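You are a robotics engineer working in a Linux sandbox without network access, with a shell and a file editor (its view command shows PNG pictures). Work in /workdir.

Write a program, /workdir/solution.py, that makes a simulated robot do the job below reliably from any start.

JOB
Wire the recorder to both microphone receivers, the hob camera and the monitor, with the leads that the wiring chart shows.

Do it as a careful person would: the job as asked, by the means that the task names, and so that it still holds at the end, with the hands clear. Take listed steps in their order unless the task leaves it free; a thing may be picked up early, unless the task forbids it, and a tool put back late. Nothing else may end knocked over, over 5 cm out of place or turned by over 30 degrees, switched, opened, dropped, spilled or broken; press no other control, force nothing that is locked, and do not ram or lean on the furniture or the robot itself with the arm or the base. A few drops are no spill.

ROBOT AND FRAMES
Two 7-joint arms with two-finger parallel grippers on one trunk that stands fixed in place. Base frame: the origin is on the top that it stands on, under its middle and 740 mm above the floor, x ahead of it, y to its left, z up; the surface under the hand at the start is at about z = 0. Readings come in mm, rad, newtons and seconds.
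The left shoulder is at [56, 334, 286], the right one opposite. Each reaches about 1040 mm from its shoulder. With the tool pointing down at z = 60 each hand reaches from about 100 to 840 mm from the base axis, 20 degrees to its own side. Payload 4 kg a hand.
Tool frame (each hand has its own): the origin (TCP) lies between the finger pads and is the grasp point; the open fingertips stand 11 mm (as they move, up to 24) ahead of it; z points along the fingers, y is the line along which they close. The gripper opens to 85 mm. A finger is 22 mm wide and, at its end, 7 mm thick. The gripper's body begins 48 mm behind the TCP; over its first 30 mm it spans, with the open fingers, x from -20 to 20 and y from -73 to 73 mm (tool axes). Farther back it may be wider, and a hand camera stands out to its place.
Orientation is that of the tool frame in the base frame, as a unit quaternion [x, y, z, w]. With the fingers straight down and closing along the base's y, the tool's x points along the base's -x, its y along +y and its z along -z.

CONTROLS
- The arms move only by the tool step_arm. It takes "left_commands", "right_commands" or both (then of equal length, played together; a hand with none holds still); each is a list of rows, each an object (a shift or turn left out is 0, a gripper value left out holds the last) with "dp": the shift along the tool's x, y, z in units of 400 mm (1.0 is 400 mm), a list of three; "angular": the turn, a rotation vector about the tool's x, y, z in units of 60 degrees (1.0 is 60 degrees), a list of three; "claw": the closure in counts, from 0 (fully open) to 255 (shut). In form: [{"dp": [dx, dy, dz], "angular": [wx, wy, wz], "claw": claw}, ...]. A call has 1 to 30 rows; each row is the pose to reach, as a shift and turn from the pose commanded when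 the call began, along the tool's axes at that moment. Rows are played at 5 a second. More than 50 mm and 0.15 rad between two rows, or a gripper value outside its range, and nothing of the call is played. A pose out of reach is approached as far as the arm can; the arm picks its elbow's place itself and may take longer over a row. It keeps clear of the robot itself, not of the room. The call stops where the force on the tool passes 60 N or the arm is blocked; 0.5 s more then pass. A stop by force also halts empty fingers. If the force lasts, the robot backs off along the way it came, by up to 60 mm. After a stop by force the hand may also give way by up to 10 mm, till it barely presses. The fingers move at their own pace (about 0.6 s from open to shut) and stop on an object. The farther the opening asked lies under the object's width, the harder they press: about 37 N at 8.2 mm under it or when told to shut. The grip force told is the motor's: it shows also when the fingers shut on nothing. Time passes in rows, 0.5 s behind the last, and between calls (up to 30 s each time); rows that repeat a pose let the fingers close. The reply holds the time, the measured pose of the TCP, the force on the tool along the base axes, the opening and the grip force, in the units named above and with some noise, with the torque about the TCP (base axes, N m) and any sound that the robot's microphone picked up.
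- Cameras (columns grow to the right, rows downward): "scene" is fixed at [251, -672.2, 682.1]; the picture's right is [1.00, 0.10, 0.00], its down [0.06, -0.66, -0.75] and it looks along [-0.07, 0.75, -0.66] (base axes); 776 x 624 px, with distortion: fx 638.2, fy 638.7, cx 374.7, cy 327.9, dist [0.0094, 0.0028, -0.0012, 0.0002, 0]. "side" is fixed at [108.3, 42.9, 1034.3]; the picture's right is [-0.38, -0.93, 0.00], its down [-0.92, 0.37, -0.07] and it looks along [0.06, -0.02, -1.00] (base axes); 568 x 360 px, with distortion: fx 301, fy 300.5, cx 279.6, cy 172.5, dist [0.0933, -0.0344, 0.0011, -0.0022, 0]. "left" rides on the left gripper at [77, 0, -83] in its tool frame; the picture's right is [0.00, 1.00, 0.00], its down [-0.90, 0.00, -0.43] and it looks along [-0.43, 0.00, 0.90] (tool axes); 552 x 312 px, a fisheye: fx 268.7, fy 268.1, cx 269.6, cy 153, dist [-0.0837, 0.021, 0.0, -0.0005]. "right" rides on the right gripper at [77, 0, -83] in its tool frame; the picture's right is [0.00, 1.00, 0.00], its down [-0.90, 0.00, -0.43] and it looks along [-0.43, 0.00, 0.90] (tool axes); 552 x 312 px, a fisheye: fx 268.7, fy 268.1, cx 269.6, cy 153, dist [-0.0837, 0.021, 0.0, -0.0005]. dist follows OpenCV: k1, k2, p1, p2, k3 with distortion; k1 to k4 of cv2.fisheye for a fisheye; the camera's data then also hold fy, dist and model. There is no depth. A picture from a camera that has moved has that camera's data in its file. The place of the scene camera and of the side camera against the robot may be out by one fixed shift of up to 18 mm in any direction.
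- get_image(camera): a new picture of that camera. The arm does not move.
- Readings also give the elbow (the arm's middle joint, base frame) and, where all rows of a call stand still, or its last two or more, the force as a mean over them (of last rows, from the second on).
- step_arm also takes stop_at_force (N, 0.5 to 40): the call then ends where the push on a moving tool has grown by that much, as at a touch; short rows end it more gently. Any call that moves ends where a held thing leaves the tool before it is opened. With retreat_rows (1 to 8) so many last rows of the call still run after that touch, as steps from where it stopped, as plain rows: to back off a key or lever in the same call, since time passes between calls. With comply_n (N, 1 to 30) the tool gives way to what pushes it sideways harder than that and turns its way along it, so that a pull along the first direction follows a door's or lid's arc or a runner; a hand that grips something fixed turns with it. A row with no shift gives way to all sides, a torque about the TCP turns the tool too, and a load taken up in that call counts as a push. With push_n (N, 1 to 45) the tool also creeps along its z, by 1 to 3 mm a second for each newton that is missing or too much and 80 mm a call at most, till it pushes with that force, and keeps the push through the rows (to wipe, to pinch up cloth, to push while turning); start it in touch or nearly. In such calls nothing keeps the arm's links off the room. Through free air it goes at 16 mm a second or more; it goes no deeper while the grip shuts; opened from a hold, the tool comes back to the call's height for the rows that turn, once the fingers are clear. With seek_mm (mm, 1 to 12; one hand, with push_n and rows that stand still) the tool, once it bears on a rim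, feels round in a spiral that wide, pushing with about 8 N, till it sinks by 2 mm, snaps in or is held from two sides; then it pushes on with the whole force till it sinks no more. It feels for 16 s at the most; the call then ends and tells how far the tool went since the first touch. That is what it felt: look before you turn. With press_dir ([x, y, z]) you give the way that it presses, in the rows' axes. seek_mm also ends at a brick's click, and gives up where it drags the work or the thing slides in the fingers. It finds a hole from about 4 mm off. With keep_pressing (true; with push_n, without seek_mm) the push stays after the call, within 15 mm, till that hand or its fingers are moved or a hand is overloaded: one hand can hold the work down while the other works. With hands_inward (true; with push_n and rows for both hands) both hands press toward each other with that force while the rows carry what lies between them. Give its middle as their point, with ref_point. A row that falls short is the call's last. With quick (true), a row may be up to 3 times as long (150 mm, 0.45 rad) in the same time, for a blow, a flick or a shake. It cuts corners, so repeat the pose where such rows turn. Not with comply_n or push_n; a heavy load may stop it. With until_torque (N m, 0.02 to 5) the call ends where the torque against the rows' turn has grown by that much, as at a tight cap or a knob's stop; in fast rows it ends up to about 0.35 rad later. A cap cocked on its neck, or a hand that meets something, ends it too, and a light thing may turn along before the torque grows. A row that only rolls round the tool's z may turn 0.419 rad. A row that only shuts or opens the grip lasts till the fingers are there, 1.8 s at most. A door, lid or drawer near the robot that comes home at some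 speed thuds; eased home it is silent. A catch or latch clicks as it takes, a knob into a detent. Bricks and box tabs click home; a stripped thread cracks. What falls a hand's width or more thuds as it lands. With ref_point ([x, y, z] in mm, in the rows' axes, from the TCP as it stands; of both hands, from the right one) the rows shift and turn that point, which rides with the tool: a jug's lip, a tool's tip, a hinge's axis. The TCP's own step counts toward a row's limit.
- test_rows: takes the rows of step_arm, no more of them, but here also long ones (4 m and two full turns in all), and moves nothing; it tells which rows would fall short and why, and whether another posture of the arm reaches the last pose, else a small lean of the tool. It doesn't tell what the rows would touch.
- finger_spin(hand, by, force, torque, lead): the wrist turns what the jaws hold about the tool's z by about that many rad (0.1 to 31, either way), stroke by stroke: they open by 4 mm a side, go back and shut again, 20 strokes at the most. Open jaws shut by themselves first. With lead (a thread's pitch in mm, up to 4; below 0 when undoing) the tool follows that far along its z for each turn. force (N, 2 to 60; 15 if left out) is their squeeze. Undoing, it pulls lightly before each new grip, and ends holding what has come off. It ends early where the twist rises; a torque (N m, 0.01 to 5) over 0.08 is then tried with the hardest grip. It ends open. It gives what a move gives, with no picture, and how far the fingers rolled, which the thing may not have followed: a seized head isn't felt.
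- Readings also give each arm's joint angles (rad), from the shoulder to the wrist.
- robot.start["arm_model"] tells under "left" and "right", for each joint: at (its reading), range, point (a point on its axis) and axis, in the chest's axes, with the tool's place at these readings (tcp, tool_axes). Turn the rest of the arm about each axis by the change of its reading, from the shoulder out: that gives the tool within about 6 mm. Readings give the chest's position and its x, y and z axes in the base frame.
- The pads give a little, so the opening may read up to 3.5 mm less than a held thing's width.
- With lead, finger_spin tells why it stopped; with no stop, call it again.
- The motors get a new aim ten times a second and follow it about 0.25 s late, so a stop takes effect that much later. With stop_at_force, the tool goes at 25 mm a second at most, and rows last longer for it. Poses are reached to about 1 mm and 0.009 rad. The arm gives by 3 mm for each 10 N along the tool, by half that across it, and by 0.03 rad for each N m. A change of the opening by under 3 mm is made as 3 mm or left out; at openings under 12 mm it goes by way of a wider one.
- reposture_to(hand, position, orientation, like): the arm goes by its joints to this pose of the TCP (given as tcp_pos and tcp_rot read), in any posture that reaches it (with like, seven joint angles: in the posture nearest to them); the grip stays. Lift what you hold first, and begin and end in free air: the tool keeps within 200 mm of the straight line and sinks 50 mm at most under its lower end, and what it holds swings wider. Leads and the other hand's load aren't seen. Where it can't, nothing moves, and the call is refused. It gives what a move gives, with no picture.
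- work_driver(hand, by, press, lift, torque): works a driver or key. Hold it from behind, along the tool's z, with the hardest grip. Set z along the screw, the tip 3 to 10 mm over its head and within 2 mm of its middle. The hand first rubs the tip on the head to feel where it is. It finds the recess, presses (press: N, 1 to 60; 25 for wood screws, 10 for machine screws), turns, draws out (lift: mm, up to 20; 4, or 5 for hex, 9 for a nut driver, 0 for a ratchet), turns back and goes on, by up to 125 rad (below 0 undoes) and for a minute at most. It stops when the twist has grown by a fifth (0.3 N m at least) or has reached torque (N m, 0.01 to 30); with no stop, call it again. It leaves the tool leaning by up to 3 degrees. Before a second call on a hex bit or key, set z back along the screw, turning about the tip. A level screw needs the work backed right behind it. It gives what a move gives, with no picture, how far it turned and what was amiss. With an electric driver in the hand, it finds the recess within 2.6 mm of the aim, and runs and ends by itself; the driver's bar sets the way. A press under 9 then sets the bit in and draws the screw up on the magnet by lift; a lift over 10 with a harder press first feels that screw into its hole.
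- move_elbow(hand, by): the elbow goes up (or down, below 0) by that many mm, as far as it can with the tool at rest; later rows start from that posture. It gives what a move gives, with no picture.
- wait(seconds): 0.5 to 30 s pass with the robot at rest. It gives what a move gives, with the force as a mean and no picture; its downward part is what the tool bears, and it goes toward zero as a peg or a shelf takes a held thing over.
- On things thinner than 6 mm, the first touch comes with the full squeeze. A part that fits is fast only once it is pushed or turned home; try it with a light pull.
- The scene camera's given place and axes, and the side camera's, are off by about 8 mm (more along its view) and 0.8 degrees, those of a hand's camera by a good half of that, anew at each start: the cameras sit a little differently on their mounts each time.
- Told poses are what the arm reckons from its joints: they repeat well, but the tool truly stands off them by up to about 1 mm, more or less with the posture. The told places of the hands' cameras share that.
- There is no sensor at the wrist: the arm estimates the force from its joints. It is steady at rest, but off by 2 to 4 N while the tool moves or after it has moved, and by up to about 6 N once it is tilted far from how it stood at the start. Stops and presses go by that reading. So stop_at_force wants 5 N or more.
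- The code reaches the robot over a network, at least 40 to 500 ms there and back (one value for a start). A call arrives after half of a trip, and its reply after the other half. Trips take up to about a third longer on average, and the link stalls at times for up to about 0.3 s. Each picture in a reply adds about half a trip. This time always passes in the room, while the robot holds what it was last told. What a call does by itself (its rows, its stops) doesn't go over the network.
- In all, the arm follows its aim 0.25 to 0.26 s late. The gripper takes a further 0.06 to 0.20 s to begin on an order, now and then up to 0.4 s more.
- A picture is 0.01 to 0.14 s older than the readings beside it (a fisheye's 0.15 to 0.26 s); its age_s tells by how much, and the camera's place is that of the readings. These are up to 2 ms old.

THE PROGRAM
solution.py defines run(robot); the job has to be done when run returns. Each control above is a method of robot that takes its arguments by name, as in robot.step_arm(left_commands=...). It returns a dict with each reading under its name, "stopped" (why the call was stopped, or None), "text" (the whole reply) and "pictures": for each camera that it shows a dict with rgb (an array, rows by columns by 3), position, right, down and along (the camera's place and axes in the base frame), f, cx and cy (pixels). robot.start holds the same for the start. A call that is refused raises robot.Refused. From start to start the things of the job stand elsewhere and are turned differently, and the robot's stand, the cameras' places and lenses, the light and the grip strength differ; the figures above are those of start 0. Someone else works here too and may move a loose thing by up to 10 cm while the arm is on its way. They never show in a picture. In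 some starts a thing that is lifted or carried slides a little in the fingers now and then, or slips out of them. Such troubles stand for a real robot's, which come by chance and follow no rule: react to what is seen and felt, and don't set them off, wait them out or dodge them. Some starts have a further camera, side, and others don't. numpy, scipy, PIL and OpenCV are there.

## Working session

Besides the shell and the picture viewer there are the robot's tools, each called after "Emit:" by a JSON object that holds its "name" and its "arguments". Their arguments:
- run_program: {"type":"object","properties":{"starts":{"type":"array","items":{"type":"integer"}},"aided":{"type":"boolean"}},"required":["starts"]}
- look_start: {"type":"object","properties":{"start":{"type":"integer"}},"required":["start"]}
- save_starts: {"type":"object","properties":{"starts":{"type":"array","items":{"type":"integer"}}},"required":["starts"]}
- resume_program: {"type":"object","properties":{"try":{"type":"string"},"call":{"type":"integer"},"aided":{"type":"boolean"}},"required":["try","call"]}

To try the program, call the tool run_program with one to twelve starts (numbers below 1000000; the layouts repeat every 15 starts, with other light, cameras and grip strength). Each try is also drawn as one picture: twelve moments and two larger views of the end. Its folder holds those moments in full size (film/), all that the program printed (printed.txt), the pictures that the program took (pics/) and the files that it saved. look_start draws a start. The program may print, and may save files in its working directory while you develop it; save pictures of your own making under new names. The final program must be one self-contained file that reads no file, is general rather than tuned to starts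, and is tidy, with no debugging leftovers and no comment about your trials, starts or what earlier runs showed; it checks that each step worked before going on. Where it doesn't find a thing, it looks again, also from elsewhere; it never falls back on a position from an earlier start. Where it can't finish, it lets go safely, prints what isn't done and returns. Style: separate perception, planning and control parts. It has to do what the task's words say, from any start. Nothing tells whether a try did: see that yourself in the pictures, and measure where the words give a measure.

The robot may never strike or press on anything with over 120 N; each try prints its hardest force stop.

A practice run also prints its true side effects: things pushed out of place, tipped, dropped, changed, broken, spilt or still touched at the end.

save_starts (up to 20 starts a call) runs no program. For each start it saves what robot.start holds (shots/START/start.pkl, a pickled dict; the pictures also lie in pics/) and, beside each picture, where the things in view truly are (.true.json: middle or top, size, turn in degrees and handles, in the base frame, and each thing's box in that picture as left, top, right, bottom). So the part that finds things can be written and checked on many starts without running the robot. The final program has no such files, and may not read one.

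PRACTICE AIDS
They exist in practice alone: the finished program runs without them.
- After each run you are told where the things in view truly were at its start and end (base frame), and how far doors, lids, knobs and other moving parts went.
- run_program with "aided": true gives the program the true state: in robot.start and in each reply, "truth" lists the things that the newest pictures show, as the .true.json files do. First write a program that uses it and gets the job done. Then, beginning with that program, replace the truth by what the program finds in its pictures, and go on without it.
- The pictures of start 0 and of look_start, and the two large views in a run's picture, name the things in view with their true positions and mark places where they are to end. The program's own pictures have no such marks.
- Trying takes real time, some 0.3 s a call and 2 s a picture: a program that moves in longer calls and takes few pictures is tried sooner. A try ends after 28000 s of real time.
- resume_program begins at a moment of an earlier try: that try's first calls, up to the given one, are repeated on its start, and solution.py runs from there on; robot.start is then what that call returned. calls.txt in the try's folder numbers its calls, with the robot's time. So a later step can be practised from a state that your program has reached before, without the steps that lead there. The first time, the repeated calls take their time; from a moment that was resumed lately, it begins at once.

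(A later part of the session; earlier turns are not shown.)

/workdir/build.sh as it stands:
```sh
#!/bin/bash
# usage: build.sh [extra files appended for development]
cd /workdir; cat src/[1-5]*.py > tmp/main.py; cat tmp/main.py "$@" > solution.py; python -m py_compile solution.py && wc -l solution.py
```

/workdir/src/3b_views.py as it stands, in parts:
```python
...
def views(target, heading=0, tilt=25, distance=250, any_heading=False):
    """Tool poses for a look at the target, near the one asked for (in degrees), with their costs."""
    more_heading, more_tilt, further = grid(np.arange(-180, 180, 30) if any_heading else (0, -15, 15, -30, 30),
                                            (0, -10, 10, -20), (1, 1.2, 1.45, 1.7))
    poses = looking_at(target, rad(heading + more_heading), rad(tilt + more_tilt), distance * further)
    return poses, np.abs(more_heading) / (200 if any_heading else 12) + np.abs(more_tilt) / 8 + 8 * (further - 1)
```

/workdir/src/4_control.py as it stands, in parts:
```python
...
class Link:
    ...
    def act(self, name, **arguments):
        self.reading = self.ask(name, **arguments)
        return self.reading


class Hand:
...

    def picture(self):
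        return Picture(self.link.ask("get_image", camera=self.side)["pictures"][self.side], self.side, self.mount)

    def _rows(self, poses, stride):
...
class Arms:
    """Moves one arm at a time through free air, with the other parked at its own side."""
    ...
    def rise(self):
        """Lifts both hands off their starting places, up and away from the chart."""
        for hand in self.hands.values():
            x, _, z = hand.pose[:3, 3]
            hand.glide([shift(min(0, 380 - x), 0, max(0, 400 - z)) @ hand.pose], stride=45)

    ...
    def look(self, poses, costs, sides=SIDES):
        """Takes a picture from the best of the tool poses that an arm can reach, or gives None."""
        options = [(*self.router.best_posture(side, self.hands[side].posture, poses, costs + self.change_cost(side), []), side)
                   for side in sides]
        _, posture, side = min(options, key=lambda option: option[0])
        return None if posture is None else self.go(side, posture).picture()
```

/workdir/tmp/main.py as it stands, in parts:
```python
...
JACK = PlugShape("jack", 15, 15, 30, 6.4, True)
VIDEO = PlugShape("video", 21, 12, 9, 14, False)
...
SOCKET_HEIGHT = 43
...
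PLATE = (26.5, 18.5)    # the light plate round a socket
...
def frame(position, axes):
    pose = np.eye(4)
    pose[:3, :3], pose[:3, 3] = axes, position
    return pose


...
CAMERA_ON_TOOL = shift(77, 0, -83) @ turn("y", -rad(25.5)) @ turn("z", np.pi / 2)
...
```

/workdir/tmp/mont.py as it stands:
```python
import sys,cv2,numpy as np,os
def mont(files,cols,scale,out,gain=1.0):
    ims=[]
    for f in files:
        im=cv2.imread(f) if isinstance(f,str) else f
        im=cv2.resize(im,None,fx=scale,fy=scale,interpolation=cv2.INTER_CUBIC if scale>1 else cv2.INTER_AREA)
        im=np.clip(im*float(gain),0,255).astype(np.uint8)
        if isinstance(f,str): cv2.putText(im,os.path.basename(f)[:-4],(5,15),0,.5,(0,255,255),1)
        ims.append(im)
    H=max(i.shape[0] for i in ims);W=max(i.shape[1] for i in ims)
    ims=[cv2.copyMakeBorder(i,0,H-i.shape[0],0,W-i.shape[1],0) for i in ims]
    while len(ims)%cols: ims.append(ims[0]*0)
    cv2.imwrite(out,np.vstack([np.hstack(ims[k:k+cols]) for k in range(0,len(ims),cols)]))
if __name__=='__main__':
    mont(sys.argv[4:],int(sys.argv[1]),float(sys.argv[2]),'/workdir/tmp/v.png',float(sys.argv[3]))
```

Emit:
{"name": "run_program", "arguments": {"starts": [0,5]}}

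```text
start 0: the program ran to its end; ended at 95 s after 52 calls; force stops 0; side effects: none; picture: runs/012_start0/film.png
truly, at the start (base frame, mm): blue lead middle [192.0, 317.0, 4.0]; blue jack plug middle [234.0, 172.0, 8.0], turned -178.0 degrees; blue jack plug middle [192.0, 154.0, 8.0], turned -175.0 degrees; red lead middle [153.0, 249.0, 3.0]; red jack plug middle [109.0, 97.0, 8.0], turned 155.0 degrees; red jack plug middle [66.0, 118.0, 8.0], turned 156.0 degrees; yellow lead middle [224.0, -139.0, 5.0]; yellow video plug middle [254.0, 4.0, 6.0], turned 0.0 degrees; yellow video plug middle [206.0, 9.0, 6.0], turned -7.0 degrees; green lead middle [191.0, -208.0, 3.0]; green video plug middle [120.0, -81.0, 6.0], turned 38.0 degrees; green video plug middle [87.0, -103.0, 6.0], turned 35.0 degrees; wiring chart middle [614.0, -50.0, 178.0], turned -94.0 degrees
truly, at the end (base frame, mm): blue lead middle [192.0, 317.0, 4.0]; blue jack plug middle [234.0, 172.0, 8.0], turned -178.0 degrees; blue jack plug middle [192.0, 154.0, 8.0], turned -175.0 degrees; red lead middle [153.0, 249.0, 3.0]; red jack plug middle [109.0, 97.0, 8.0], turned 155.0 degrees; red jack plug middle [66.0, 118.0, 8.0], turned 156.0 degrees; yellow lead middle [224.0, -139.0, 5.0]; yellow video plug middle [254.0, 4.0, 6.0], turned 0.0 degrees; yellow video plug middle [206.0, 9.0, 6.0], turned -7.0 degrees; green lead middle [191.0, -208.0, 3.0]; green video plug middle [120.0, -81.0, 6.0], turned 38.0 degrees; green video plug middle [87.0, -103.0, 6.0], turned 35.0 degrees; press handle middle [380.0, 710.0, 12.0], turned -90.0 degrees; wiring chart middle [614.0, -50.0, 178.0], turned -94.0 degrees; press spindle middle [380.0, 870.0, 56.0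], turned -90.0 degrees
disc left 11.8 [ 73. 170. 246.] [ 0.469 -0.305 -1.079  2.47   0.463  0.85   1.297]
chart left 16.8 [175.  -0. 349.] [1.651 0.141 0.009 1.958 1.    1.332 1.091]
disc left 27.2 [ 81. 544. 245.] [ 2.587 -0.34  -1.588  2.316 -0.716  1.435 -0.356]
cal left 35.1 [142.  75. 296.] [ 1.189  0.035 -0.157  2.112  0.438  1.203  0.983]
cal left 42.3 [180. 297. 329.] [ 1.669 -0.653  0.628  2.316  0.531  1.18   2.494]
cal left 49.8 [106.  60. 217.] [ 1.635  0.195 -0.012  2.3    0.834  0.895  0.881]
over left 55.6 [ 83. 199. 384.] [ 0.932 -0.344  0.014  2.14   0.005  1.347  2.222]
disc right 71.8 [  72. -170.  247.] [ 0.456 -0.302 -1.101  2.47   0.468  0.85   1.283]
cal right 76.5 [ 140. -136.  253.] [ 1.236 -0.068 -0.047  2.391  0.614  0.747  1.504]
cal right 79.2 [142.   4. 297.] [ 1.365  0.211 -0.037  1.908  0.424  1.253  0.946]
cal right 81.6 [ 135. -134.  220.] [ 1.407  0.11  -0.082  2.405  0.658  1.023  0.663]
over right 87.5 [  82. -120.  386.] [ 1.154 -0.166  0.023  2.023  0.007  1.283  2.005]
over right 94.5 [189. -93. 338.] [ 0.169  0.667 -1.627  1.862  0.681  1.379  2.747]

start 5: the program ran to its end; ended at 94 s after 49 calls; force stops 0; side effects: none; picture: runs/012_start5/film.png
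truly, at the start (base frame, mm): blue lead middle [294.0, 595.0, 3.0]; blue jack plug middle [293.0, 435.0, 8.0], turned 154.0 degrees; blue jack plug middle [250.0, 456.0, 8.0], turned 154.0 degrees; red lead middle [61.0, 622.0, 3.0]; red jack plug middle [134.0, 482.0, 8.0], turned -161.0 degrees; red jack plug middle [89.0, 467.0, 8.0], turned -161.0 degrees; yellow lead middle [220.0, 170.0, 3.0]; yellow video plug middle [230.0, 317.0, 6.0], turned 6.0 degrees; yellow video plug middle [182.0, 312.0, 6.0], turned 6.0 degrees; green lead middle [117.0, 90.0, 3.0]; green video plug middle [120.0, 237.0, 6.0], turned 9.0 degrees; green video plug middle [72.0, 230.0, 6.0], turned 9.0 degrees; wiring chart middle [605.0, 251.0, 178.0], turned -72.0 degrees
truly, at the end (base frame, mm): blue lead middle [294.0, 595.0, 3.0]; blue jack plug middle [293.0, 435.0, 8.0], turned 154.0 degrees; blue jack plug middle [250.0, 456.0, 8.0], turned 154.0 degrees; red lead middle [61.0, 622.0, 3.0]; red jack plug middle [134.0, 482.0, 8.0], turned -161.0 degrees; red jack plug middle [89.0, 467.0, 8.0], turned -161.0 degrees; yellow lead middle [220.0, 170.0, 3.0]; yellow video plug middle [230.0, 317.0, 6.0], turned 6.0 degrees; yellow video plug middle [182.0, 312.0, 6.0], turned 6.0 degrees; green lead middle [117.0, 90.0, 3.0]; green video plug middle [120.0, 237.0, 6.0], turned 9.0 degrees; green video plug middle [72.0, 230.0, 6.0], turned 9.0 degrees; wiring chart middle [605.0, 251.0, 178.0], turned -72.0 degrees
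disc left 24.9 [ 73. 170. 245.] [ 1.756 -0.117 -0.119  2.496 -2.482 -1.065 -2.285]
chart left 27.4 [171. 175. 273.] [ 1.707  0.096 -0.14   2.478 -2.238 -1.473 -2.665]
disc left 40.2 [112. 479. 285.] [-0.487 -0.393  0.611  2.423 -0.216  0.848 -1.932]
cal left 43.5 [141. 474. 251.] [-1.166 -0.201  0.033  2.496 -0.592  0.733 -1.611]
cal left 46.8 [142. 614. 296.] [-1.323  0.094  0.054  2.049 -0.429  1.216 -0.956]
cal left 51.6 [ 47. 507. 153.] [-2.079  0.513 -0.007  2.386 -0.476  1.169 -0.138]
over left 60.7 [ 83. 490. 384.] [-0.995 -0.281  0.014  2.103  0.005  1.316 -2.133]
disc right 70.4 [  72. -170.  247.] [ 0.457 -0.3   -1.096  2.47   0.468  0.852  1.283]
cal right 75.5 [141.  46. 298.] [ 1.381  0.232 -0.021  1.874  0.452  0.771  2.065]
cal right 79.0 [140. 185. 253.] [ 1.445  0.609 -0.033  1.428  0.506  1.152  1.367]
cal right 82.2 [126. 102. 157.] [ 1.635  0.674 -0.014  1.784  0.822  1.164  0.705]
over right 87.6 [ 82. 170. 385.] [ 1.37   0.492 -0.005  1.222  0.007  1.426  1.768]
over right 93.3 [189. 139. 317.] [ 0.773  0.833 -1.175  1.283  0.803  1.323  2.838]
```

```bash
cd /workdir; python tmp/mont.py 3 1 1.4 $(ls runs/012_start0/pics/*t.png | grep -v 000_) runs/012_start5/pics/0{1,2}?_left.png
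```

```text
(no output)
```

View /workdir/tmp/v.png

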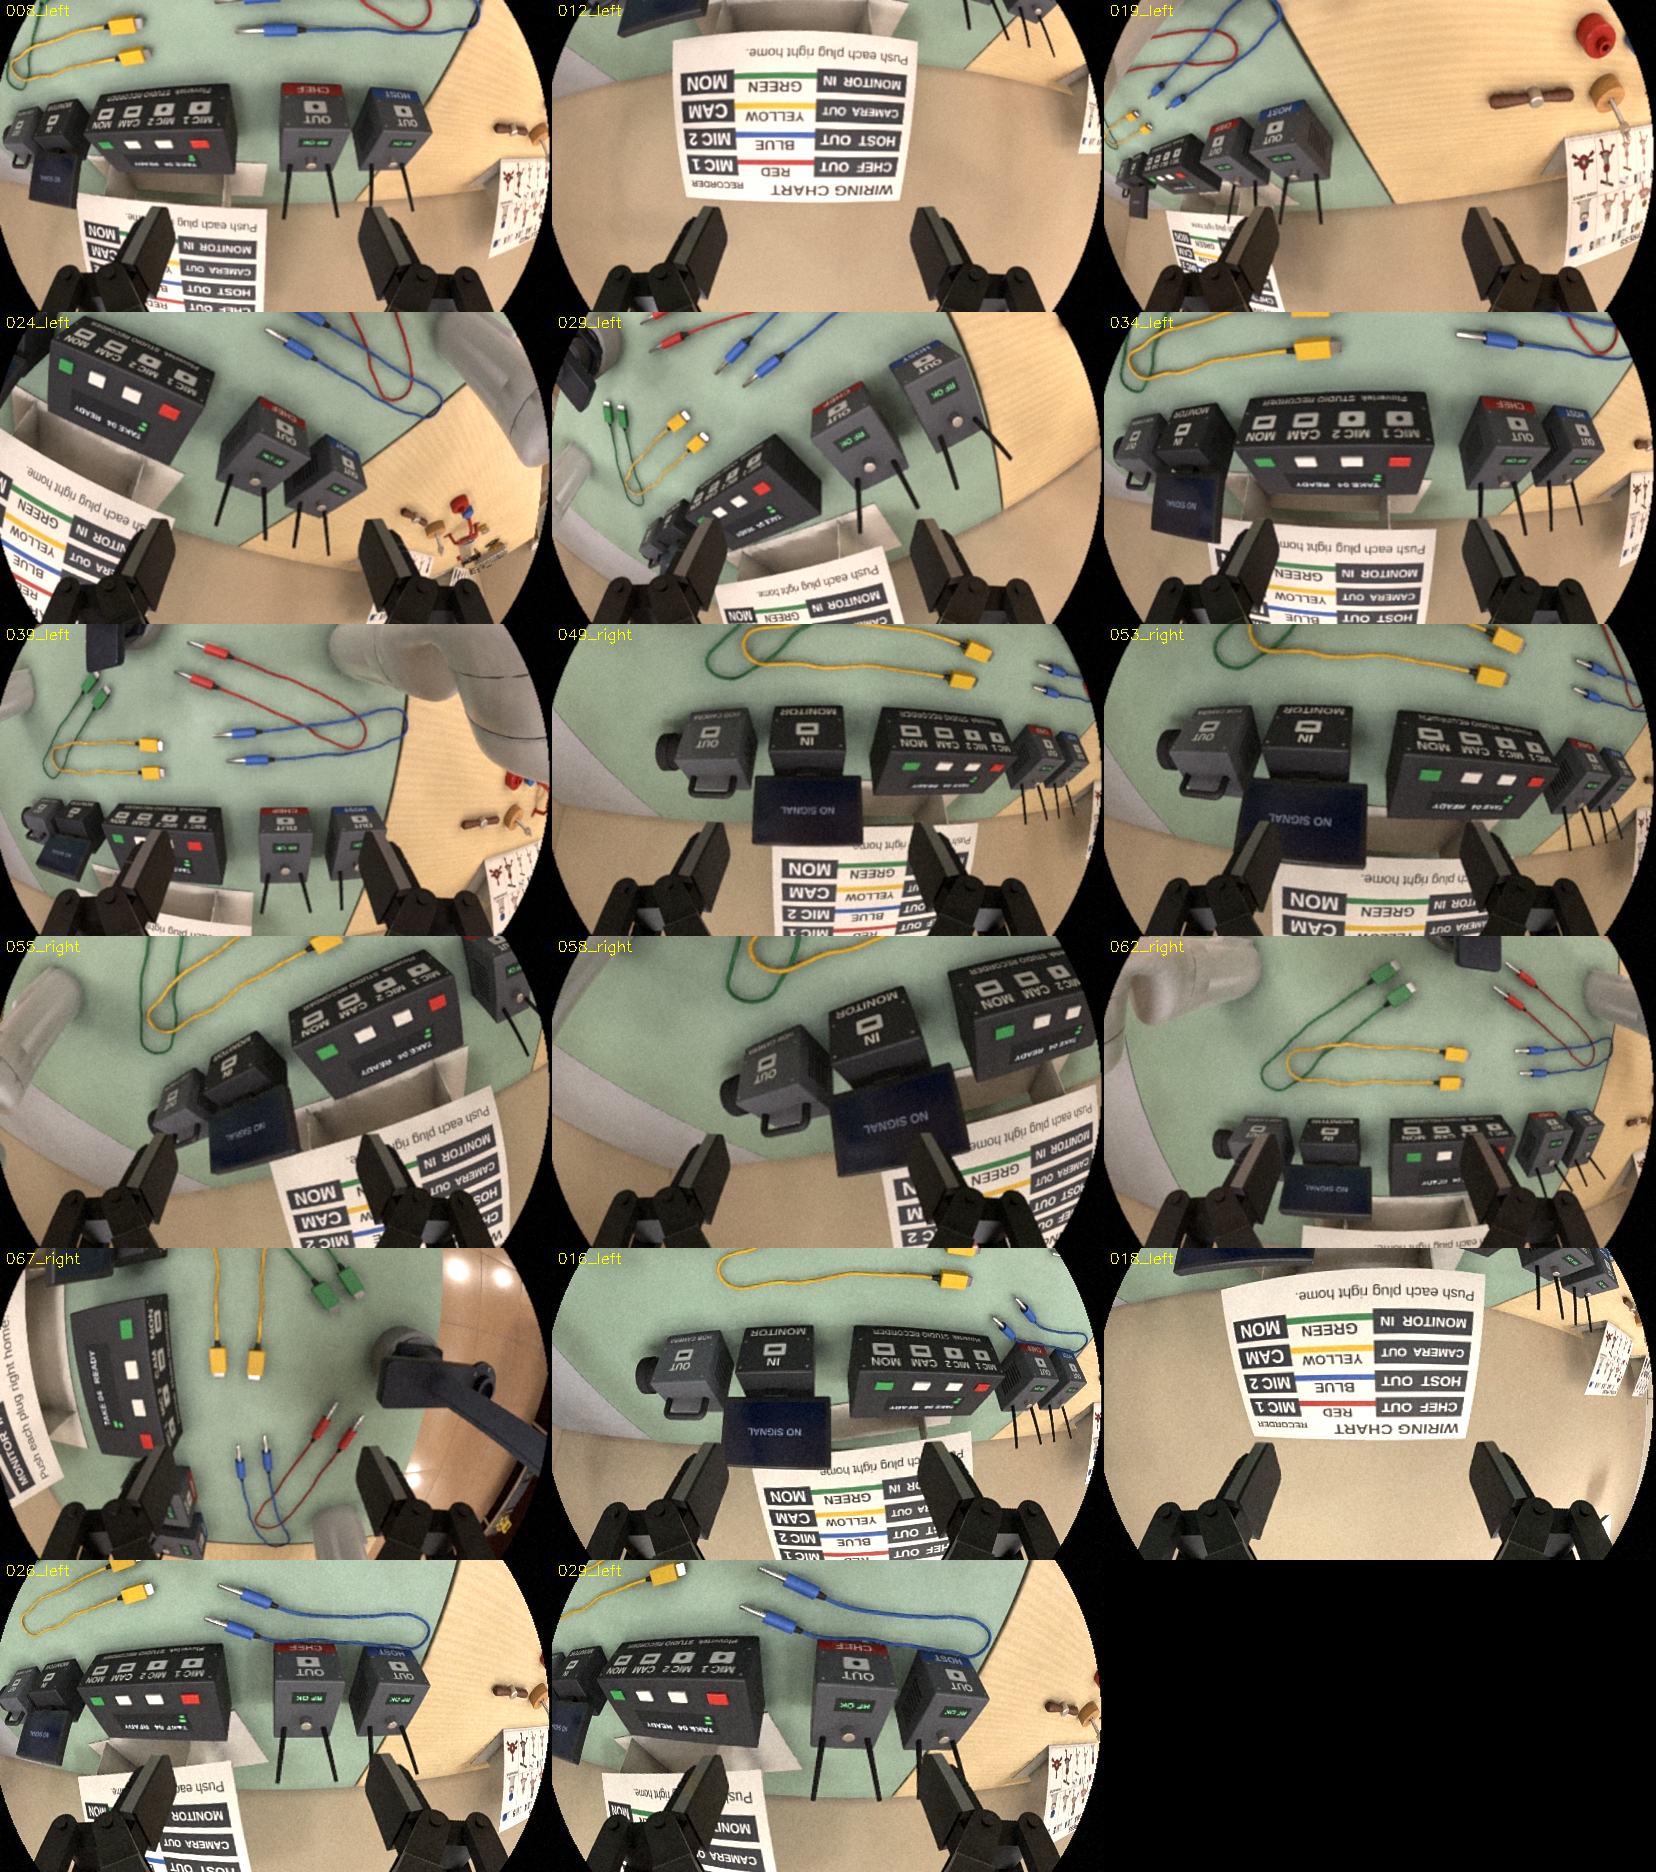

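```bash
cd /workdir
cat > tmp/recorder.py <<'E'


# ---- development only: records every call
import pickle as _pickle, time as _time, traceback as _traceback
_plain_run = run
class _Recorder:
    def __init__(s, robot):
        s._robot = robot; s.start = robot.start; s.Refused = robot.Refused; s.log = [('start', {}, robot.start)]
        s.out = open('trace.txt', 'w'); s.cpu = _time.process_time()
    def __getattr__(s, name):
        def call(**kw):
            cpu = _time.process_time() - s.cpu
            try:
                r = getattr(s._robot, name)(**kw)
            except s.Refused as e:
                s.log.append((name, kw, str(e))); print(len(s.log) - 1, name, 'REFUSED', e, file=s.out, flush=True); raise
            s.log.append((name, kw, r)); s.cpu = _time.process_time()
            h = kw.get('hand') or kw.get('camera') or ('left' if 'left_commands' in kw else 'right')
            opts = {k: v for k, v in kw.items() if k in ('stop_at_force', 'push_n', 'seek_mm')}
            extra = {k: str(v)[:90] for k, v in r.items() if not k.startswith(('left_', 'right_', 'chest')) and k not in ('text', 'clock', 'stopped', 'pictures', 'truth')}
            print(len(s.log) - 1, name[:6], h[0], r.get('clock', ''), f'cpu{cpu:.1f}' if cpu > 0.5 else '', opts or '', r.get(h + '_tcp_pos', ''), r.get(h + '_wrist_force', ''), r.get(h + '_width', ''), extra or '',
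                  r['text'][:150] if name == 'test_rows' else '', file=s.out, flush=True)
            return r
        return call
def run(robot):
    global print
    import builtins
    rec = _Recorder(robot)
    def print(*a, **k):
        if 'file' in k: return builtins.print(*a, **k)
        builtins.print(f'[{len(rec.log) - 1}]', *a, **k); builtins.print('#', *a, file=rec.out, flush=True)
    try:
        _plain_run(rec)
    except Exception:
        print(_traceback.format_exc())
    finally:
        _pickle.dump(rec.log, open('log.pkl', 'wb'))
E
python - <<'E'
import re
s=open('/workdir/src/4_control.py').read()
s=s.replace('''    def picture(self):
        return Picture''','''    def picture(self):
        self.link.act("wait", seconds=0.5)
        return Picture''')
open('/workdir/src/4_control.py','w').write(s)
E
cat > tmp/survey_exp.py <<'E'

def run(robot):
    arms = Arms(robot)
    oy = 290 if robot.start['right_tcp_pos'][1] > -50 else 0
    arms.rise()
    def L(tag, side, *a, **k):
        p = arms.look(*views(*a, **k), sides=(side,))
    L('disc', 'left', (320, 170, 43), 0, 35, 300)
    L('chart', 'left', (600, oy, 200), 0, 65, 450)
    if oy: L('disc', 'left', (320, 500, 43), 0, 35, 300)
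    L('cal', 'left', (320, 200 + oy, 43), 35, 35, 230)
    L('cal', 'left', (320, 200 + oy, 43), -35, 35, 230)
    L('cal', 'left', (320, 60 + oy, 43), 0, 45, 230)
    L('over', 'left', (190, 200 + oy, 0), 0, 0, 400)
    L('over', 'left', (190, 100 + oy, 0), -90, 0, 300)
    L('disc', 'right', (320, -170, 43), 0, 35, 300)
    L('cal', 'right', (320, -120 + oy, 43), 35, 35, 230)
    L('cal', 'right', (320, -120 + oy, 43), -35, 35, 230)
    L('cal', 'right', (320, -240 + oy, 43), 0, 45, 230)
    L('over', 'right', (190, -120 + oy, 0), 0, 0, 400)
    L('over', 'right', (190, 0 + oy, 0), 90, 0, 300)
E
./build.sh tmp/survey_exp.py tmp/recorder.py
```

```text
679 solution.py
```

Emit:
{"name": "run_program", "arguments": {"starts": [2,4,6,10,12,14]}}

```text
start 2: the program ran to its end; ended at 95 s after 59 calls; force stops 0; side effects: none; picture: runs/013_start2/film.png
truly, at the start (base frame, mm): blue lead middle [246.0, 285.0, 3.0]; blue jack plug middle [282.0, 131.0, 8.0], turned -176.0 degrees; blue jack plug middle [234.0, 128.0, 8.0], turned -176.0 degrees; red lead middle [103.0, 135.0, 3.0]; red jack plug middle [142.0, -17.0, 8.0], turned -174.0 degrees; red jack plug middle [95.0, -22.0, 8.0], turned -174.0 degrees; yellow lead middle [265.0, -191.0, 3.0]; yellow video plug middle [242.0, -44.0, 6.0], turned 25.0 degrees; yellow video plug middle [199.0, -64.0, 6.0], turned 25.0 degrees; green lead middle [175.0, -243.0, 3.0]; green video plug middle [124.0, -105.0, 6.0], turned 30.0 degrees; green video plug middle [82.0, -129.0, 6.0], turned 30.0 degrees; wiring chart middle [607.0, 3.0, 178.0], turned -85.0 degrees
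truly, at the end (base frame, mm): blue lead middle [246.0, 285.0, 3.0]; blue jack plug middle [282.0, 131.0, 8.0], turned -176.0 degrees; blue jack plug middle [234.0, 128.0, 8.0], turned -176.0 degrees; red lead middle [103.0, 135.0, 3.0]; red jack plug middle [142.0, -17.0, 8.0], turned -174.0 degrees; red jack plug middle [95.0, -22.0, 8.0], turned -174.0 degrees; yellow lead middle [265.0, -191.0, 3.0]; yellow video plug middle [242.0, -44.0, 6.0], turned 25.0 degrees; yellow video plug middle [199.0, -64.0, 6.0], turned 25.0 degrees; green lead middle [175.0, -243.0, 3.0]; green video plug middle [124.0, -105.0, 6.0], turned 30.0 degrees; green video plug middle [82.0, -129.0, 6.0], turned 30.0 degrees; wiring chart middle [607.0, 3.0, 178.0], turned -85.0 degrees

start 4: the program ran to its end; ended at 115 s after 60 calls; force stops 0; side effects: none; picture: runs/013_start4/film.png
truly, at the start (base frame, mm): blue lead middle [280.0, 272.0, 3.0]; blue jack plug middle [250.0, 114.0, 8.0], turned 145.0 degrees; blue jack plug middle [211.0, 142.0, 8.0], turned 145.0 degrees; red lead middle [76.0, 141.0, 3.0]; red jack plug middle [131.0, -7.0, 8.0], turned -168.0 degrees; red jack plug middle [85.0, -16.0, 8.0], turned -168.0 degrees; yellow lead middle [296.0, -121.0, 34.0]; yellow video plug middle [264.0, 17.0, 6.0], turned 35.0 degrees; yellow video plug middle [224.0, -10.0, 6.0], turned 35.0 degrees; green lead middle [192.0, -297.0, 3.0]; green video plug middle [172.0, -151.0, 6.0], turned 17.0 degrees; green video plug middle [126.0, -166.0, 6.0], turned 17.0 degrees; wiring chart middle [619.0, 113.0, 178.0], turned -91.0 degrees
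truly, at the end (base frame, mm): blue lead middle [280.0, 272.0, 3.0]; blue jack plug middle [250.0, 114.0, 8.0], turned 145.0 degrees; blue jack plug middle [211.0, 142.0, 8.0], turned 145.0 degrees; red lead middle [76.0, 141.0, 3.0]; red jack plug middle [131.0, -7.0, 8.0], turned -168.0 degrees; red jack plug middle [85.0, -16.0, 8.0], turned -168.0 degrees; yellow lead middle [296.0, -121.0, 34.0]; yellow video plug middle [264.0, 17.0, 6.0], turned 35.0 degrees; yellow video plug middle [224.0, -10.0, 6.0], turned 35.0 degrees; green lead middle [192.0, -297.0, 3.0]; green video plug middle [172.0, -151.0, 6.0], turned 17.0 degrees; green video plug middle [126.0, -166.0, 6.0], turned 17.0 degrees; press handle middle [380.0, 710.0, 12.0], turned -90.0 degrees; press spindle middle [380.0, 870.0, 56.0], turned -90.0 degrees; wiring chart middle [619.0, 113.0, 178.0], turned -91.0 degrees

start 6: the program ran to its end; ended at 107 s after 69 calls; force stops 0; side effects: none; picture: runs/013_start6/film.png
truly, at the start (base frame, mm): blue lead middle [287.0, 547.0, 3.0]; blue jack plug middle [283.0, 387.0, 8.0], turned 162.0 degrees; blue jack plug middle [237.0, 402.0, 8.0], turned 162.0 degrees; red lead middle [102.0, 593.0, 3.0]; red jack plug middle [115.0, 436.0, 8.0], turned 176.0 degrees; red jack plug middle [67.0, 440.0, 8.0], turned 176.0 degrees; yellow lead middle [312.0, 138.0, 34.0]; yellow video plug middle [289.0, 271.0, 6.0], turned 21.0 degrees; yellow video plug middle [244.0, 254.0, 6.0], turned 21.0 degrees; green lead middle [172.0, 43.0, 3.0]; green video plug middle [168.0, 191.0, 6.0], turned 11.0 degrees; green video plug middle [121.0, 181.0, 6.0], turned 11.0 degrees; wiring chart middle [594.0, 253.0, 178.0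], turned -101.0 degrees
truly, at the end (base frame, mm): blue lead middle [287.0, 547.0, 3.0]; blue jack plug middle [283.0, 387.0, 8.0], turned 162.0 degrees; blue jack plug middle [237.0, 402.0, 8.0], turned 162.0 degrees; red lead middle [102.0, 593.0, 3.0]; red jack plug middle [115.0, 436.0, 8.0], turned 176.0 degrees; red jack plug middle [67.0, 440.0, 8.0], turned 176.0 degrees; yellow lead middle [312.0, 138.0, 34.0]; yellow video plug middle [289.0, 271.0, 6.0], turned 21.0 degrees; yellow video plug middle [244.0, 254.0, 6.0], turned 21.0 degrees; green lead middle [172.0, 43.0, 3.0]; green video plug middle [168.0, 191.0, 6.0], turned 11.0 degrees; green video plug middle [121.0, 181.0, 6.0], turned 11.0 degrees; wiring chart middle [594.0, 253.0, 178.0], turned -101.0 degrees

start 10: the program ran to its end; ended at 125 s after 63 calls; force stops 0; side effects: none; picture: runs/013_start10/film.png
truly, at the start (base frame, mm): blue lead middle [327.0, 207.0, 36.0]; blue jack plug middle [275.0, 73.0, 8.0], turned 152.0 degrees; blue jack plug middle [231.0, 96.0, 7.0], turned 152.0 degrees; red lead middle [212.0, 319.0, 3.0]; red jack plug middle [158.0, 172.0, 8.0], turned 151.0 degrees; red jack plug middle [116.0, 195.0, 8.0], turned 151.0 degrees; yellow lead middle [214.0, -206.0, 3.0]; yellow video plug middle [281.0, -84.0, 6.0], turned -12.0 degrees; yellow video plug middle [241.0, -54.0, 6.0], turned -14.0 degrees; green lead middle [161.0, -238.0, 5.0]; green video plug middle [129.0, -93.0, 6.0], turned 20.0 degrees; green video plug middle [90.0, -111.0, 6.0], turned 16.0 degrees; wiring chart middle [604.0, 39.0, 178.0], turned -85.0 degrees
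truly, at the end (base frame, mm): blue lead middle [327.0, 207.0, 36.0]; blue jack plug middle [275.0, 73.0, 8.0], turned 152.0 degrees; blue jack plug middle [231.0, 96.0, 7.0], turned 152.0 degrees; red lead middle [212.0, 319.0, 3.0]; red jack plug middle [158.0, 172.0, 8.0], turned 151.0 degrees; red jack plug middle [116.0, 195.0, 8.0], turned 151.0 degrees; yellow lead middle [214.0, -206.0, 3.0]; yellow video plug middle [281.0, -84.0, 6.0], turned -12.0 degrees; yellow video plug middle [241.0, -54.0, 6.0], turned -14.0 degrees; green lead middle [161.0, -238.0, 5.0]; green video plug middle [129.0, -93.0, 6.0], turned 20.0 degrees; green video plug middle [90.0, -111.0, 6.0], turned 16.0 degrees; wiring chart middle [604.0, 39.0, 178.0], turned -85.0 degrees

start 12: the program ran to its end; ended at 101 s after 61 calls; force stops 0; side effects: none; picture: runs/013_start12/film.png
truly, at the start (base frame, mm): blue lead middle [280.0, 240.0, 3.0]; blue jack plug middle [258.0, 81.0, 8.0], turned 152.0 degrees; blue jack plug middle [215.0, 103.0, 8.0], turned 152.0 degrees; red lead middle [141.0, 96.0, 3.0]; red jack plug middle [256.0, -12.0, 8.0], turned -142.0 degrees; red jack plug middle [218.0, -42.0, 8.0], turned -142.0 degrees; yellow lead middle [292.0, -256.0, 3.0]; yellow video plug middle [298.0, -106.0, 6.0], turned 20.0 degrees; yellow video plug middle [253.0, -122.0, 6.0], turned 20.0 degrees; green lead middle [148.0, -242.0, 3.0]; green video plug middle [142.0, -95.0, 6.0], turned 12.0 degrees; green video plug middle [95.0, -105.0, 6.0], turned 12.0 degrees; wiring chart middle [604.0, 53.0, 178.0], turned -95.0 degrees
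truly, at the end (base frame, mm): blue lead middle [280.0, 240.0, 3.0]; blue jack plug middle [258.0, 81.0, 8.0], turned 152.0 degrees; blue jack plug middle [215.0, 103.0, 8.0], turned 152.0 degrees; red lead middle [141.0, 96.0, 3.0]; red jack plug middle [256.0, -12.0, 8.0], turned -142.0 degrees; red jack plug middle [218.0, -42.0, 8.0], turned -142.0 degrees; yellow lead middle [292.0, -256.0, 3.0]; yellow video plug middle [298.0, -106.0, 6.0], turned 20.0 degrees; yellow video plug middle [253.0, -122.0, 6.0], turned 20.0 degrees; green lead middle [148.0, -242.0, 3.0]; green video plug middle [142.0, -95.0, 6.0], turned 12.0 degrees; green video plug middle [95.0, -105.0, 6.0], turned 12.0 degrees; wiring chart middle [604.0, 53.0, 178.0], turned -95.0 degrees; press handle middle [380.0, 710.0, 12.0], turned -90.0 degrees; press spindle middle [380.0, 870.0, 56.0], turned -90.0 degrees

start 14: the program ran to its end; ended at 94 s after 61 calls; force stops 0; side effects: none; picture: runs/013_start14/film.png
truly, at the start (base frame, mm): blue lead middle [285.0, 117.0, 4.0]; blue jack plug middle [290.0, -43.0, 8.0], turned 160.0 degrees; blue jack plug middle [245.0, -26.0, 8.0], turned 160.0 degrees; red lead middle [255.0, 255.0, 3.0]; red jack plug middle [275.0, 99.0, 8.0], turned 179.0 degrees; red jack plug middle [227.0, 100.0, 8.0], turned 179.0 degrees; yellow lead middle [243.0, -272.0, 3.0]; yellow video plug middle [291.0, -132.0, 6.0], turned -9.0 degrees; yellow video plug middle [244.0, -124.0, 6.0], turned -9.0 degrees; green lead middle [73.0, -162.0, 3.0]; green video plug middle [150.0, -36.0, 6.0], turned -22.0 degrees; green video plug middle [105.0, -18.0, 6.0], turned -22.0 degrees; wiring chart middle [618.0, 26.0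, 178.0], turned -88.0 degrees
truly, at the end (base frame, mm): blue lead middle [285.0, 117.0, 4.0]; blue jack plug middle [290.0, -43.0, 8.0], turned 160.0 degrees; blue jack plug middle [245.0, -26.0, 8.0], turned 160.0 degrees; red lead middle [255.0, 255.0, 3.0]; red jack plug middle [275.0, 99.0, 8.0], turned 179.0 degrees; red jack plug middle [227.0, 100.0, 8.0], turned 179.0 degrees; yellow lead middle [243.0, -272.0, 3.0]; yellow video plug middle [291.0, -132.0, 6.0], turned -9.0 degrees; yellow video plug middle [244.0, -124.0, 6.0], turned -9.0 degrees; green lead middle [73.0, -162.0, 3.0]; green video plug middle [150.0, -36.0, 6.0], turned -22.0 degrees; green video plug middle [105.0, -18.0, 6.0], turned -22.0 degrees; wiring chart middle [618.0, 26.0, 178.0], turned -88.0 degrees; press handle middle [380.0, 710.0, 12.0], turned -90.0 degrees; press spindle middle [380.0, 870.0, 56.0], turned -90.0 degrees
```

```bash
cd /workdir
cat > src/2_perception.py <<'E'

# ======================================================================================
# Perception: pictures, sockets and the chart
# ======================================================================================

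class Picture:
    """A picture of a hand camera, with the fisheye's geometry."""

    def __init__(self, shot, side, mount):
        left, _, right = np.linalg.svd(np.array([shot["right"], shot["down"], shot["along"]], float).T)
        self.told = frame(shot["position"], left @ right)
        self.side = side
        self.mount = mount
        self.rgb = np.asarray(shot["rgb"], np.float32)
        self.focus = np.array([shot["f"], shot.get("fy", shot["f"])], float)
        self.middle = np.array([shot["cx"], shot["cy"]], float)
        self.lens = np.array(shot["dist"][:4], float)

    @property
    def pose(self):
        return self.told @ self.mount

    def project(self, points, pose=None):
        pose = self.pose if pose is None else pose
        seen = (np.asarray(points, float) - pose[:3, 3]) @ pose[:3, :3]
        off_axis = np.hypot(seen[..., 0], seen[..., 1]) + 1e-9
        angle = np.arctan2(off_axis, seen[..., 2])
        bent = angle * np.polyval([*self.lens[::-1], 1], angle ** 2)
        return seen[..., :2] * (bent / off_axis)[..., None] * self.focus + self.middle

    def shows(self, points):
        """Whether the points fall into the part of the picture that neither the rim nor the fingers hide."""
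        column, row = np.moveaxis(self.project(points) - self.middle, -1, 0)
        return (np.hypot(column, row) < 262) & (row > 3 - self.middle[1]) & (row < 32)

    def sample(self, points, image=None):
        """The image's values at a two-dimensional array of points."""
        pixels = self.project(points).astype(np.float32)
        return cv2.remap(self.rgb if image is None else image, pixels, None, cv2.INTER_LINEAR)


def chroma(rgb):
    logs = np.log(rgb + 6)
    return np.stack([logs[..., 0] - logs[..., 1], logs[..., 2] - logs[..., 1]], axis=-1)


def upright_plane(x, ys, zs):
    """Points of a plane that faces the robot, with a row for each height."""
    return np.stack(np.broadcast_arrays(x, np.asarray(ys)[None, :], np.asarray(zs)[:, None]), axis=-1)


@dataclass
class Sighting:
    """A socket's plate, seen in one picture."""
    picture: Picture
    pixel: np.ndarray
    point: np.ndarray
    shape: PlugShape
    score: float


@dataclass
class Socket:
    """Its pose lies in the middle of its mouth, with x pointing into it."""
    shape: PlugShape
    pose: np.ndarray
    sightings: list = field(default_factory=list)


def plate_pattern(shape):
    z, y = np.mgrid[-12:12.01:0.25, -17:17.01:0.25]
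    hole = np.hypot(y, z) < 3.9 if shape.round else (np.abs(y) < 7.7) & (np.abs(z) < 2.9)
    plate = (np.abs(y) < PLATE[0] / 2) & (np.abs(z) < PLATE[1] / 2) & ~hole
    return ndimage.gaussian_filter(plate.astype(np.float32), 4)[::4, ::4].copy()


def find_plates(picture):
    """Finds the sockets' plates by unrolling the picture onto upright planes at a range of distances."""
    grey = picture.rgb.min(axis=2)
    ys, zs = picture.pose[1, 3] + np.arange(-330, 331), SOCKET_HEIGHT + np.arange(-20, 21)
    patterns = {shape: plate_pattern(shape) for shape in (JACK, VIDEO)}
    found = []
    for x in np.arange(240, 421, 8):
        plane = picture.sample(upright_plane(x, ys, zs), grey)
        for shape, pattern in patterns.items():
            match = cv2.matchTemplate(plane, pattern, cv2.TM_CCOEFF_NORMED)
            peaks = (match > 0.72) & (match == ndimage.maximum_filter(match, 9))
            for row, column in np.argwhere(peaks[1:-1, 1:-1]) + 1:
                near = match[row - 1:row + 2, column - 1:column + 2]
                point = np.array([x, ys[column + 17] + peak_offset(near[1]), zs[row + 12] + peak_offset(near[:, 1])])
                if picture.shows(point + [0, 0, 12]):
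                    found.append(Sighting(picture, picture.project(point), at_height(picture, point, SOCKET_HEIGHT),
                                          shape, match[row, column]))
    best = []
    for sighting in sorted(found, key=lambda sighting: -sighting.score):
        if all(np.linalg.norm(sighting.point - other.point) > 25 for other in best):
            best.append(sighting)
    return best


def peak_offset(three):
    return 0.5 * (three[0] - three[2]) / min(three[0] - 2 * three[1] + three[2], -1e-6)


def at_height(picture, point, height):
    """Where the camera's line of sight through the point reaches that height."""
    eye = picture.pose[:3, 3]
    return eye + (point - eye) * (height - eye[2]) / (point[2] - eye[2])

E
cat > tmp/dev.py <<'E'
import pickle,time,sys,glob,os
os.system('cat /workdir/src/[1-5]*.py > /workdir/tmp/main.py')
sys.path.insert(0,'/workdir/tmp')
from main import *
import main
np.set_printoptions(precision=2,suppress=True,linewidth=180)
def load(run):
    d=glob.glob(f'/workdir/runs/{run}*')[0]
    return pickle.load(open(d+'/log.pkl','rb'))
def pictures(log):
    out={}; last=log[0][2]
    for i,(n,kw,r) in enumerate(log):
        if n=='get_image':
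            s=kw['camera']; p=Picture(r['pictures'][s],s,np.eye(4)); p.reading=last; p.n=i; out[i]=p
        elif isinstance(r,dict) and 'clock' in r: last=r
    return out
def show(ims,cols,scale=1,gain=1.0):
    from mont import mont
    mont([np.ascontiguousarray(np.clip(i,0,255).astype(np.uint8)[...,::-1] if i.ndim==3 else np.dstack([np.clip(i,0,255).astype(np.uint8)]*3)) for i in ims],cols,scale,'/workdir/tmp/v.png',gain)
E
cat > tmp/t2.py <<'E'
from dev import *
for run in ['013_start2','013_start6','013_start10']:
    print(run)
    for i,p in pictures(load(run)).items():
        t=time.time(); S=find_plates(p); r=p.reading
        T=frame(r[p.side+'_tcp_pos'],Rotation.from_quat(r[p.side+'_tcp_rot']).as_matrix())
        d=p.told[:3,3]-(T@CAMERA_ON_TOOL)[:3,3]
        print(i,p.side[0],p.told[:3,3].round(),d.round(1),(T[:3,:3].T@d).round(1),' '.join(f"{s.shape.name[0]}({s.point[0]:.0f},{s.point[1]:.0f}){s.score:.2f}" for s in sorted(S,key=lambda s:s.point[1])))
print(time.time()-t)
E
cd tmp; python t2.py
```

```text
013_start2
8 l [125. 170. 269.] [-0.4  0.8 -1.8] [1.1 0.8 1.4] v(316,-57)0.94 v(317,-9)0.95 j(317,39)0.97 j(317,88)0.98 j(318,227)0.98 j(319,350)0.96
11 l [176.   1. 348.] [-0.3  0.6 -1.6] [1.5 0.5 0.7] 
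14 l [120. 128. 218.] [-0.5  0.6 -1.2] [0.9 0.7 0.9] v(316,-59)0.97 v(316,-11)0.99 j(317,38)0.98 j(317,86)0.98 j(317,226)0.98 j(318,348)0.98
20 l [210. 434. 254.] [-0.1  0.4 -1.5] [1.2 0.1 0.9] j(319,229)0.91 j(320,350)0.96
27 l [107.  60. 217.] [-0.6  0.4 -1.6] [1.4 0.4 1. ] v(315,-185)0.96 v(316,-57)0.98 v(316,-8)0.97 j(317,40)0.97 j(317,89)0.98 j(318,229)0.98 j(319,353)0.96
31 l [ 83. 200. 384.] [-0.2  0.8 -1.5] [0.2 0.8 1.5] 
36 l [189. 180. 288.] [-0.4  0.6 -1.6] [ 0.6 -0.4  1.6] j(322,39)0.94 j(322,87)0.94
43 r [ 124. -170.  272.] [-0.9  1.3  0.5] [ 0.6  1.3 -0.9] v(322,-306)0.95 j(401,-248)0.73 v(322,-181)0.98 v(321,-52)0.97 v(321,-3)0.96 j(321,45)0.96 j(321,93)0.96
46 r [ 107. -138.  219.] [-0.5  1.2  1.1] [-0.3  1.2 -1.1] v(323,-308)0.95 v(323,-181)0.97 v(323,-52)0.99 v(322,-3)0.98 j(322,46)0.98 j(322,94)0.97
49 r [119. -47. 220.] [-0.6  1.   1.2] [ 0.1  0.7 -1.5] v(325,-310)0.96 v(324,-183)0.98 v(324,-53)0.97 v(324,-4)0.98 j(324,44)0.99 j(324,93)0.99
52 r [ 135. -133.  219.] [-0.4  1.2  1.1] [ 0.1  0.8 -1.4] v(324,-309)0.95 v(324,-182)0.98 v(324,-53)0.97 v(324,-4)0.97
55 r [  82. -119.  386.] [-0.5  1.1  0.9] [ 0.5  1.1 -0.9] 
59 r [190. -79. 290.] [-0.7  1.2  0.9] [-1.2  0.7 -0.9] v(317,-53)0.94 j(365,-48)0.74 v(317,-5)0.94 j(317,43)0.95
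013_start6
12 l [124. 170. 270.] [-0.3 -0.3 -1.2] [ 0.7 -0.3  0.9] v(309,-7)0.95 v(309,114)0.98 v(309,237)0.97 j(372,250)0.78 v(309,283)0.97 j(371,304)0.73 j(309,329)0.97 j(309,376)0.98
16 l [170. 175. 273.] [-0.7 -0.4 -1.2] [ 1.4 -0.2 -0.1] 
23 l [124. 500. 269.] [-0.6 -0.5 -1.6] [ 1.2 -0.5  1.2] v(309,249)0.97 v(309,295)0.97 j(309,342)0.98 j(309,388)0.98 j(309,521)0.98 j(309,636)0.97
27 l [141. 474. 252.] [-0.5 -0.6 -1.5] [ 1.1 -0.5  1.1] v(309,248)0.97 v(309,295)0.97 j(309,341)0.97 j(310,387)0.98 j(310,519)0.98 j(310,635)0.98
31 l [119. 562. 217.] [-0.6 -0.6 -1.6] [ 1.2 -0.8  1.1] v(305,258)0.95 v(305,303)0.97 j(306,348)0.97 j(306,393)0.97 j(307,524)0.98 j(307,639)0.98
34 l [ 47. 507. 153.] [-0.5 -0.2 -1.4] [ 1.4 -0.4  0.5] v(293,264)0.96 v(294,307)0.96 j(295,350)0.98 j(296,394)0.99 j(298,521)0.98 j(300,633)0.97
39 l [ 82. 490. 384.] [-0.8 -0.5 -1.6] [ 0.8 -0.5  1.6] 
43 l [210. 467. 288.] [-0.7 -0.5 -1.7] [-0.7 -0.5  1.7] v(314,301)0.91 j(314,347)0.93 j(315,394)0.95
49 r [ 124. -171.  272.] [-1.  -0.6  0.6] [ 0.6 -0.6 -1. ] v(316,-14)0.95 v(317,113)0.97
55 r [119.  96. 220.] [-1.1 -0.4  0.7] [ 0.5  0.  -1.3] v(316,-18)0.94 v(317,108)0.98 v(317,237)0.97 v(317,286)0.97 j(318,334)0.98 j(318,383)0.98
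58 r [119. 187. 158.] [-1.  -0.4  1.2] [-0.2 -0.5 -1.5] v(313,-16)0.94 v(314,110)0.98 v(315,239)0.98 v(315,288)0.99 j(316,337)0.98 j(316,386)0.97
61 r [126. 101. 157.] [-0.8 -0.6  1. ] [-0.3 -0.8 -1.2] v(313,-14)0.95 v(315,112)0.96 v(316,242)0.99 v(316,291)0.97
65 r [ 82. 170. 386.] [-1.1 -0.8  0.7] [ 1.1 -0.8 -0.7] 
69 r [189. 161. 272.] [-1.  -0.2  0.9] [ 0.   1.  -0.9] v(325,239)0.96 v(325,288)0.94 j(326,336)0.97
013_start10
9 l [125. 171. 270.] [ 0.5  0.4 -1.7] [0.2 0.4 1.8] v(320,-47)0.94 v(319,-2)0.96 j(319,44)0.96 j(319,90)0.96 j(318,222)0.97 j(318,337)0.96
14 l [177.   0. 349.] [ 0.7  0.4 -1.5] [0.8 0.4 1.5] 
17 l [121. 128. 217.] [ 0.6  0.9 -1.4] [0.1 0.6 1.7] v(321,-46)0.98 v(321,-0)0.98 j(320,46)0.98 j(320,91)0.99 j(319,222)0.97 j(318,336)0.98
23 l [212. 434. 253.] [ 0.3 -0.  -1.5] [0.7 0.2 1.3] j(318,225)0.93 j(318,340)0.97
30 l [108.  61. 217.] [ 0.8  0.6 -1.8] [0.3 0.6 2. ] v(320,-174)0.98 v(319,-52)0.97 v(319,-6)0.97 j(319,39)0.97 j(319,85)0.97 j(317,216)0.98 j(317,330)0.96
34 l [ 84. 200. 384.] [ 0.6  0.5 -1.9] [-0.6  0.5  1.9] 
39 l [191. 180. 288.] [ 0.3  0.1 -1.8] [0.1 0.4 1.8] j(313,43)0.92 j(313,89)0.94 j(313,218)0.80
47 r [ 126. -169.  272.] [0.6 1.  0.9] [-1.   1.  -0.6] v(314,-305)0.95 j(390,-248)0.73 v(315,-182)0.97 v(315,-56)0.95 v(316,-9)0.95 j(316,39)0.95 j(316,86)0.93
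50 r [ 108. -138.  220.] [0.5 0.9 1. ] [-1.   0.9 -0.5] v(314,-304)0.95 v(314,-182)0.97 v(314,-56)0.97 v(314,-9)0.98 j(314,38)0.97 j(315,85)0.96
53 r [120. -47. 220.] [0.6 1.  1.1] [-0.8  1.2 -0.8] v(314,-301)0.95 v(315,-179)0.97 v(316,-54)0.98 v(316,-7)0.97 j(396,3)0.72 j(316,41)0.98 j(317,88)0.98
56 r [ 136. -133.  220.] [0.5 0.8 1. ] [-0.6  0.9 -0.8] v(315,-303)0.95 v(316,-181)0.98 v(317,-55)0.98 v(317,-7)0.98
59 r [  84. -119.  386.] [0.2 1.1 0.2] [-0.2  1.1 -0.2] 
63 r [190. -79. 289.] [0.3 1.1 0.6] [-1.1 -0.3 -0.6] v(317,-60)0.92 v(317,-12)0.92 j(317,35)0.94
0.05807375907897949
```

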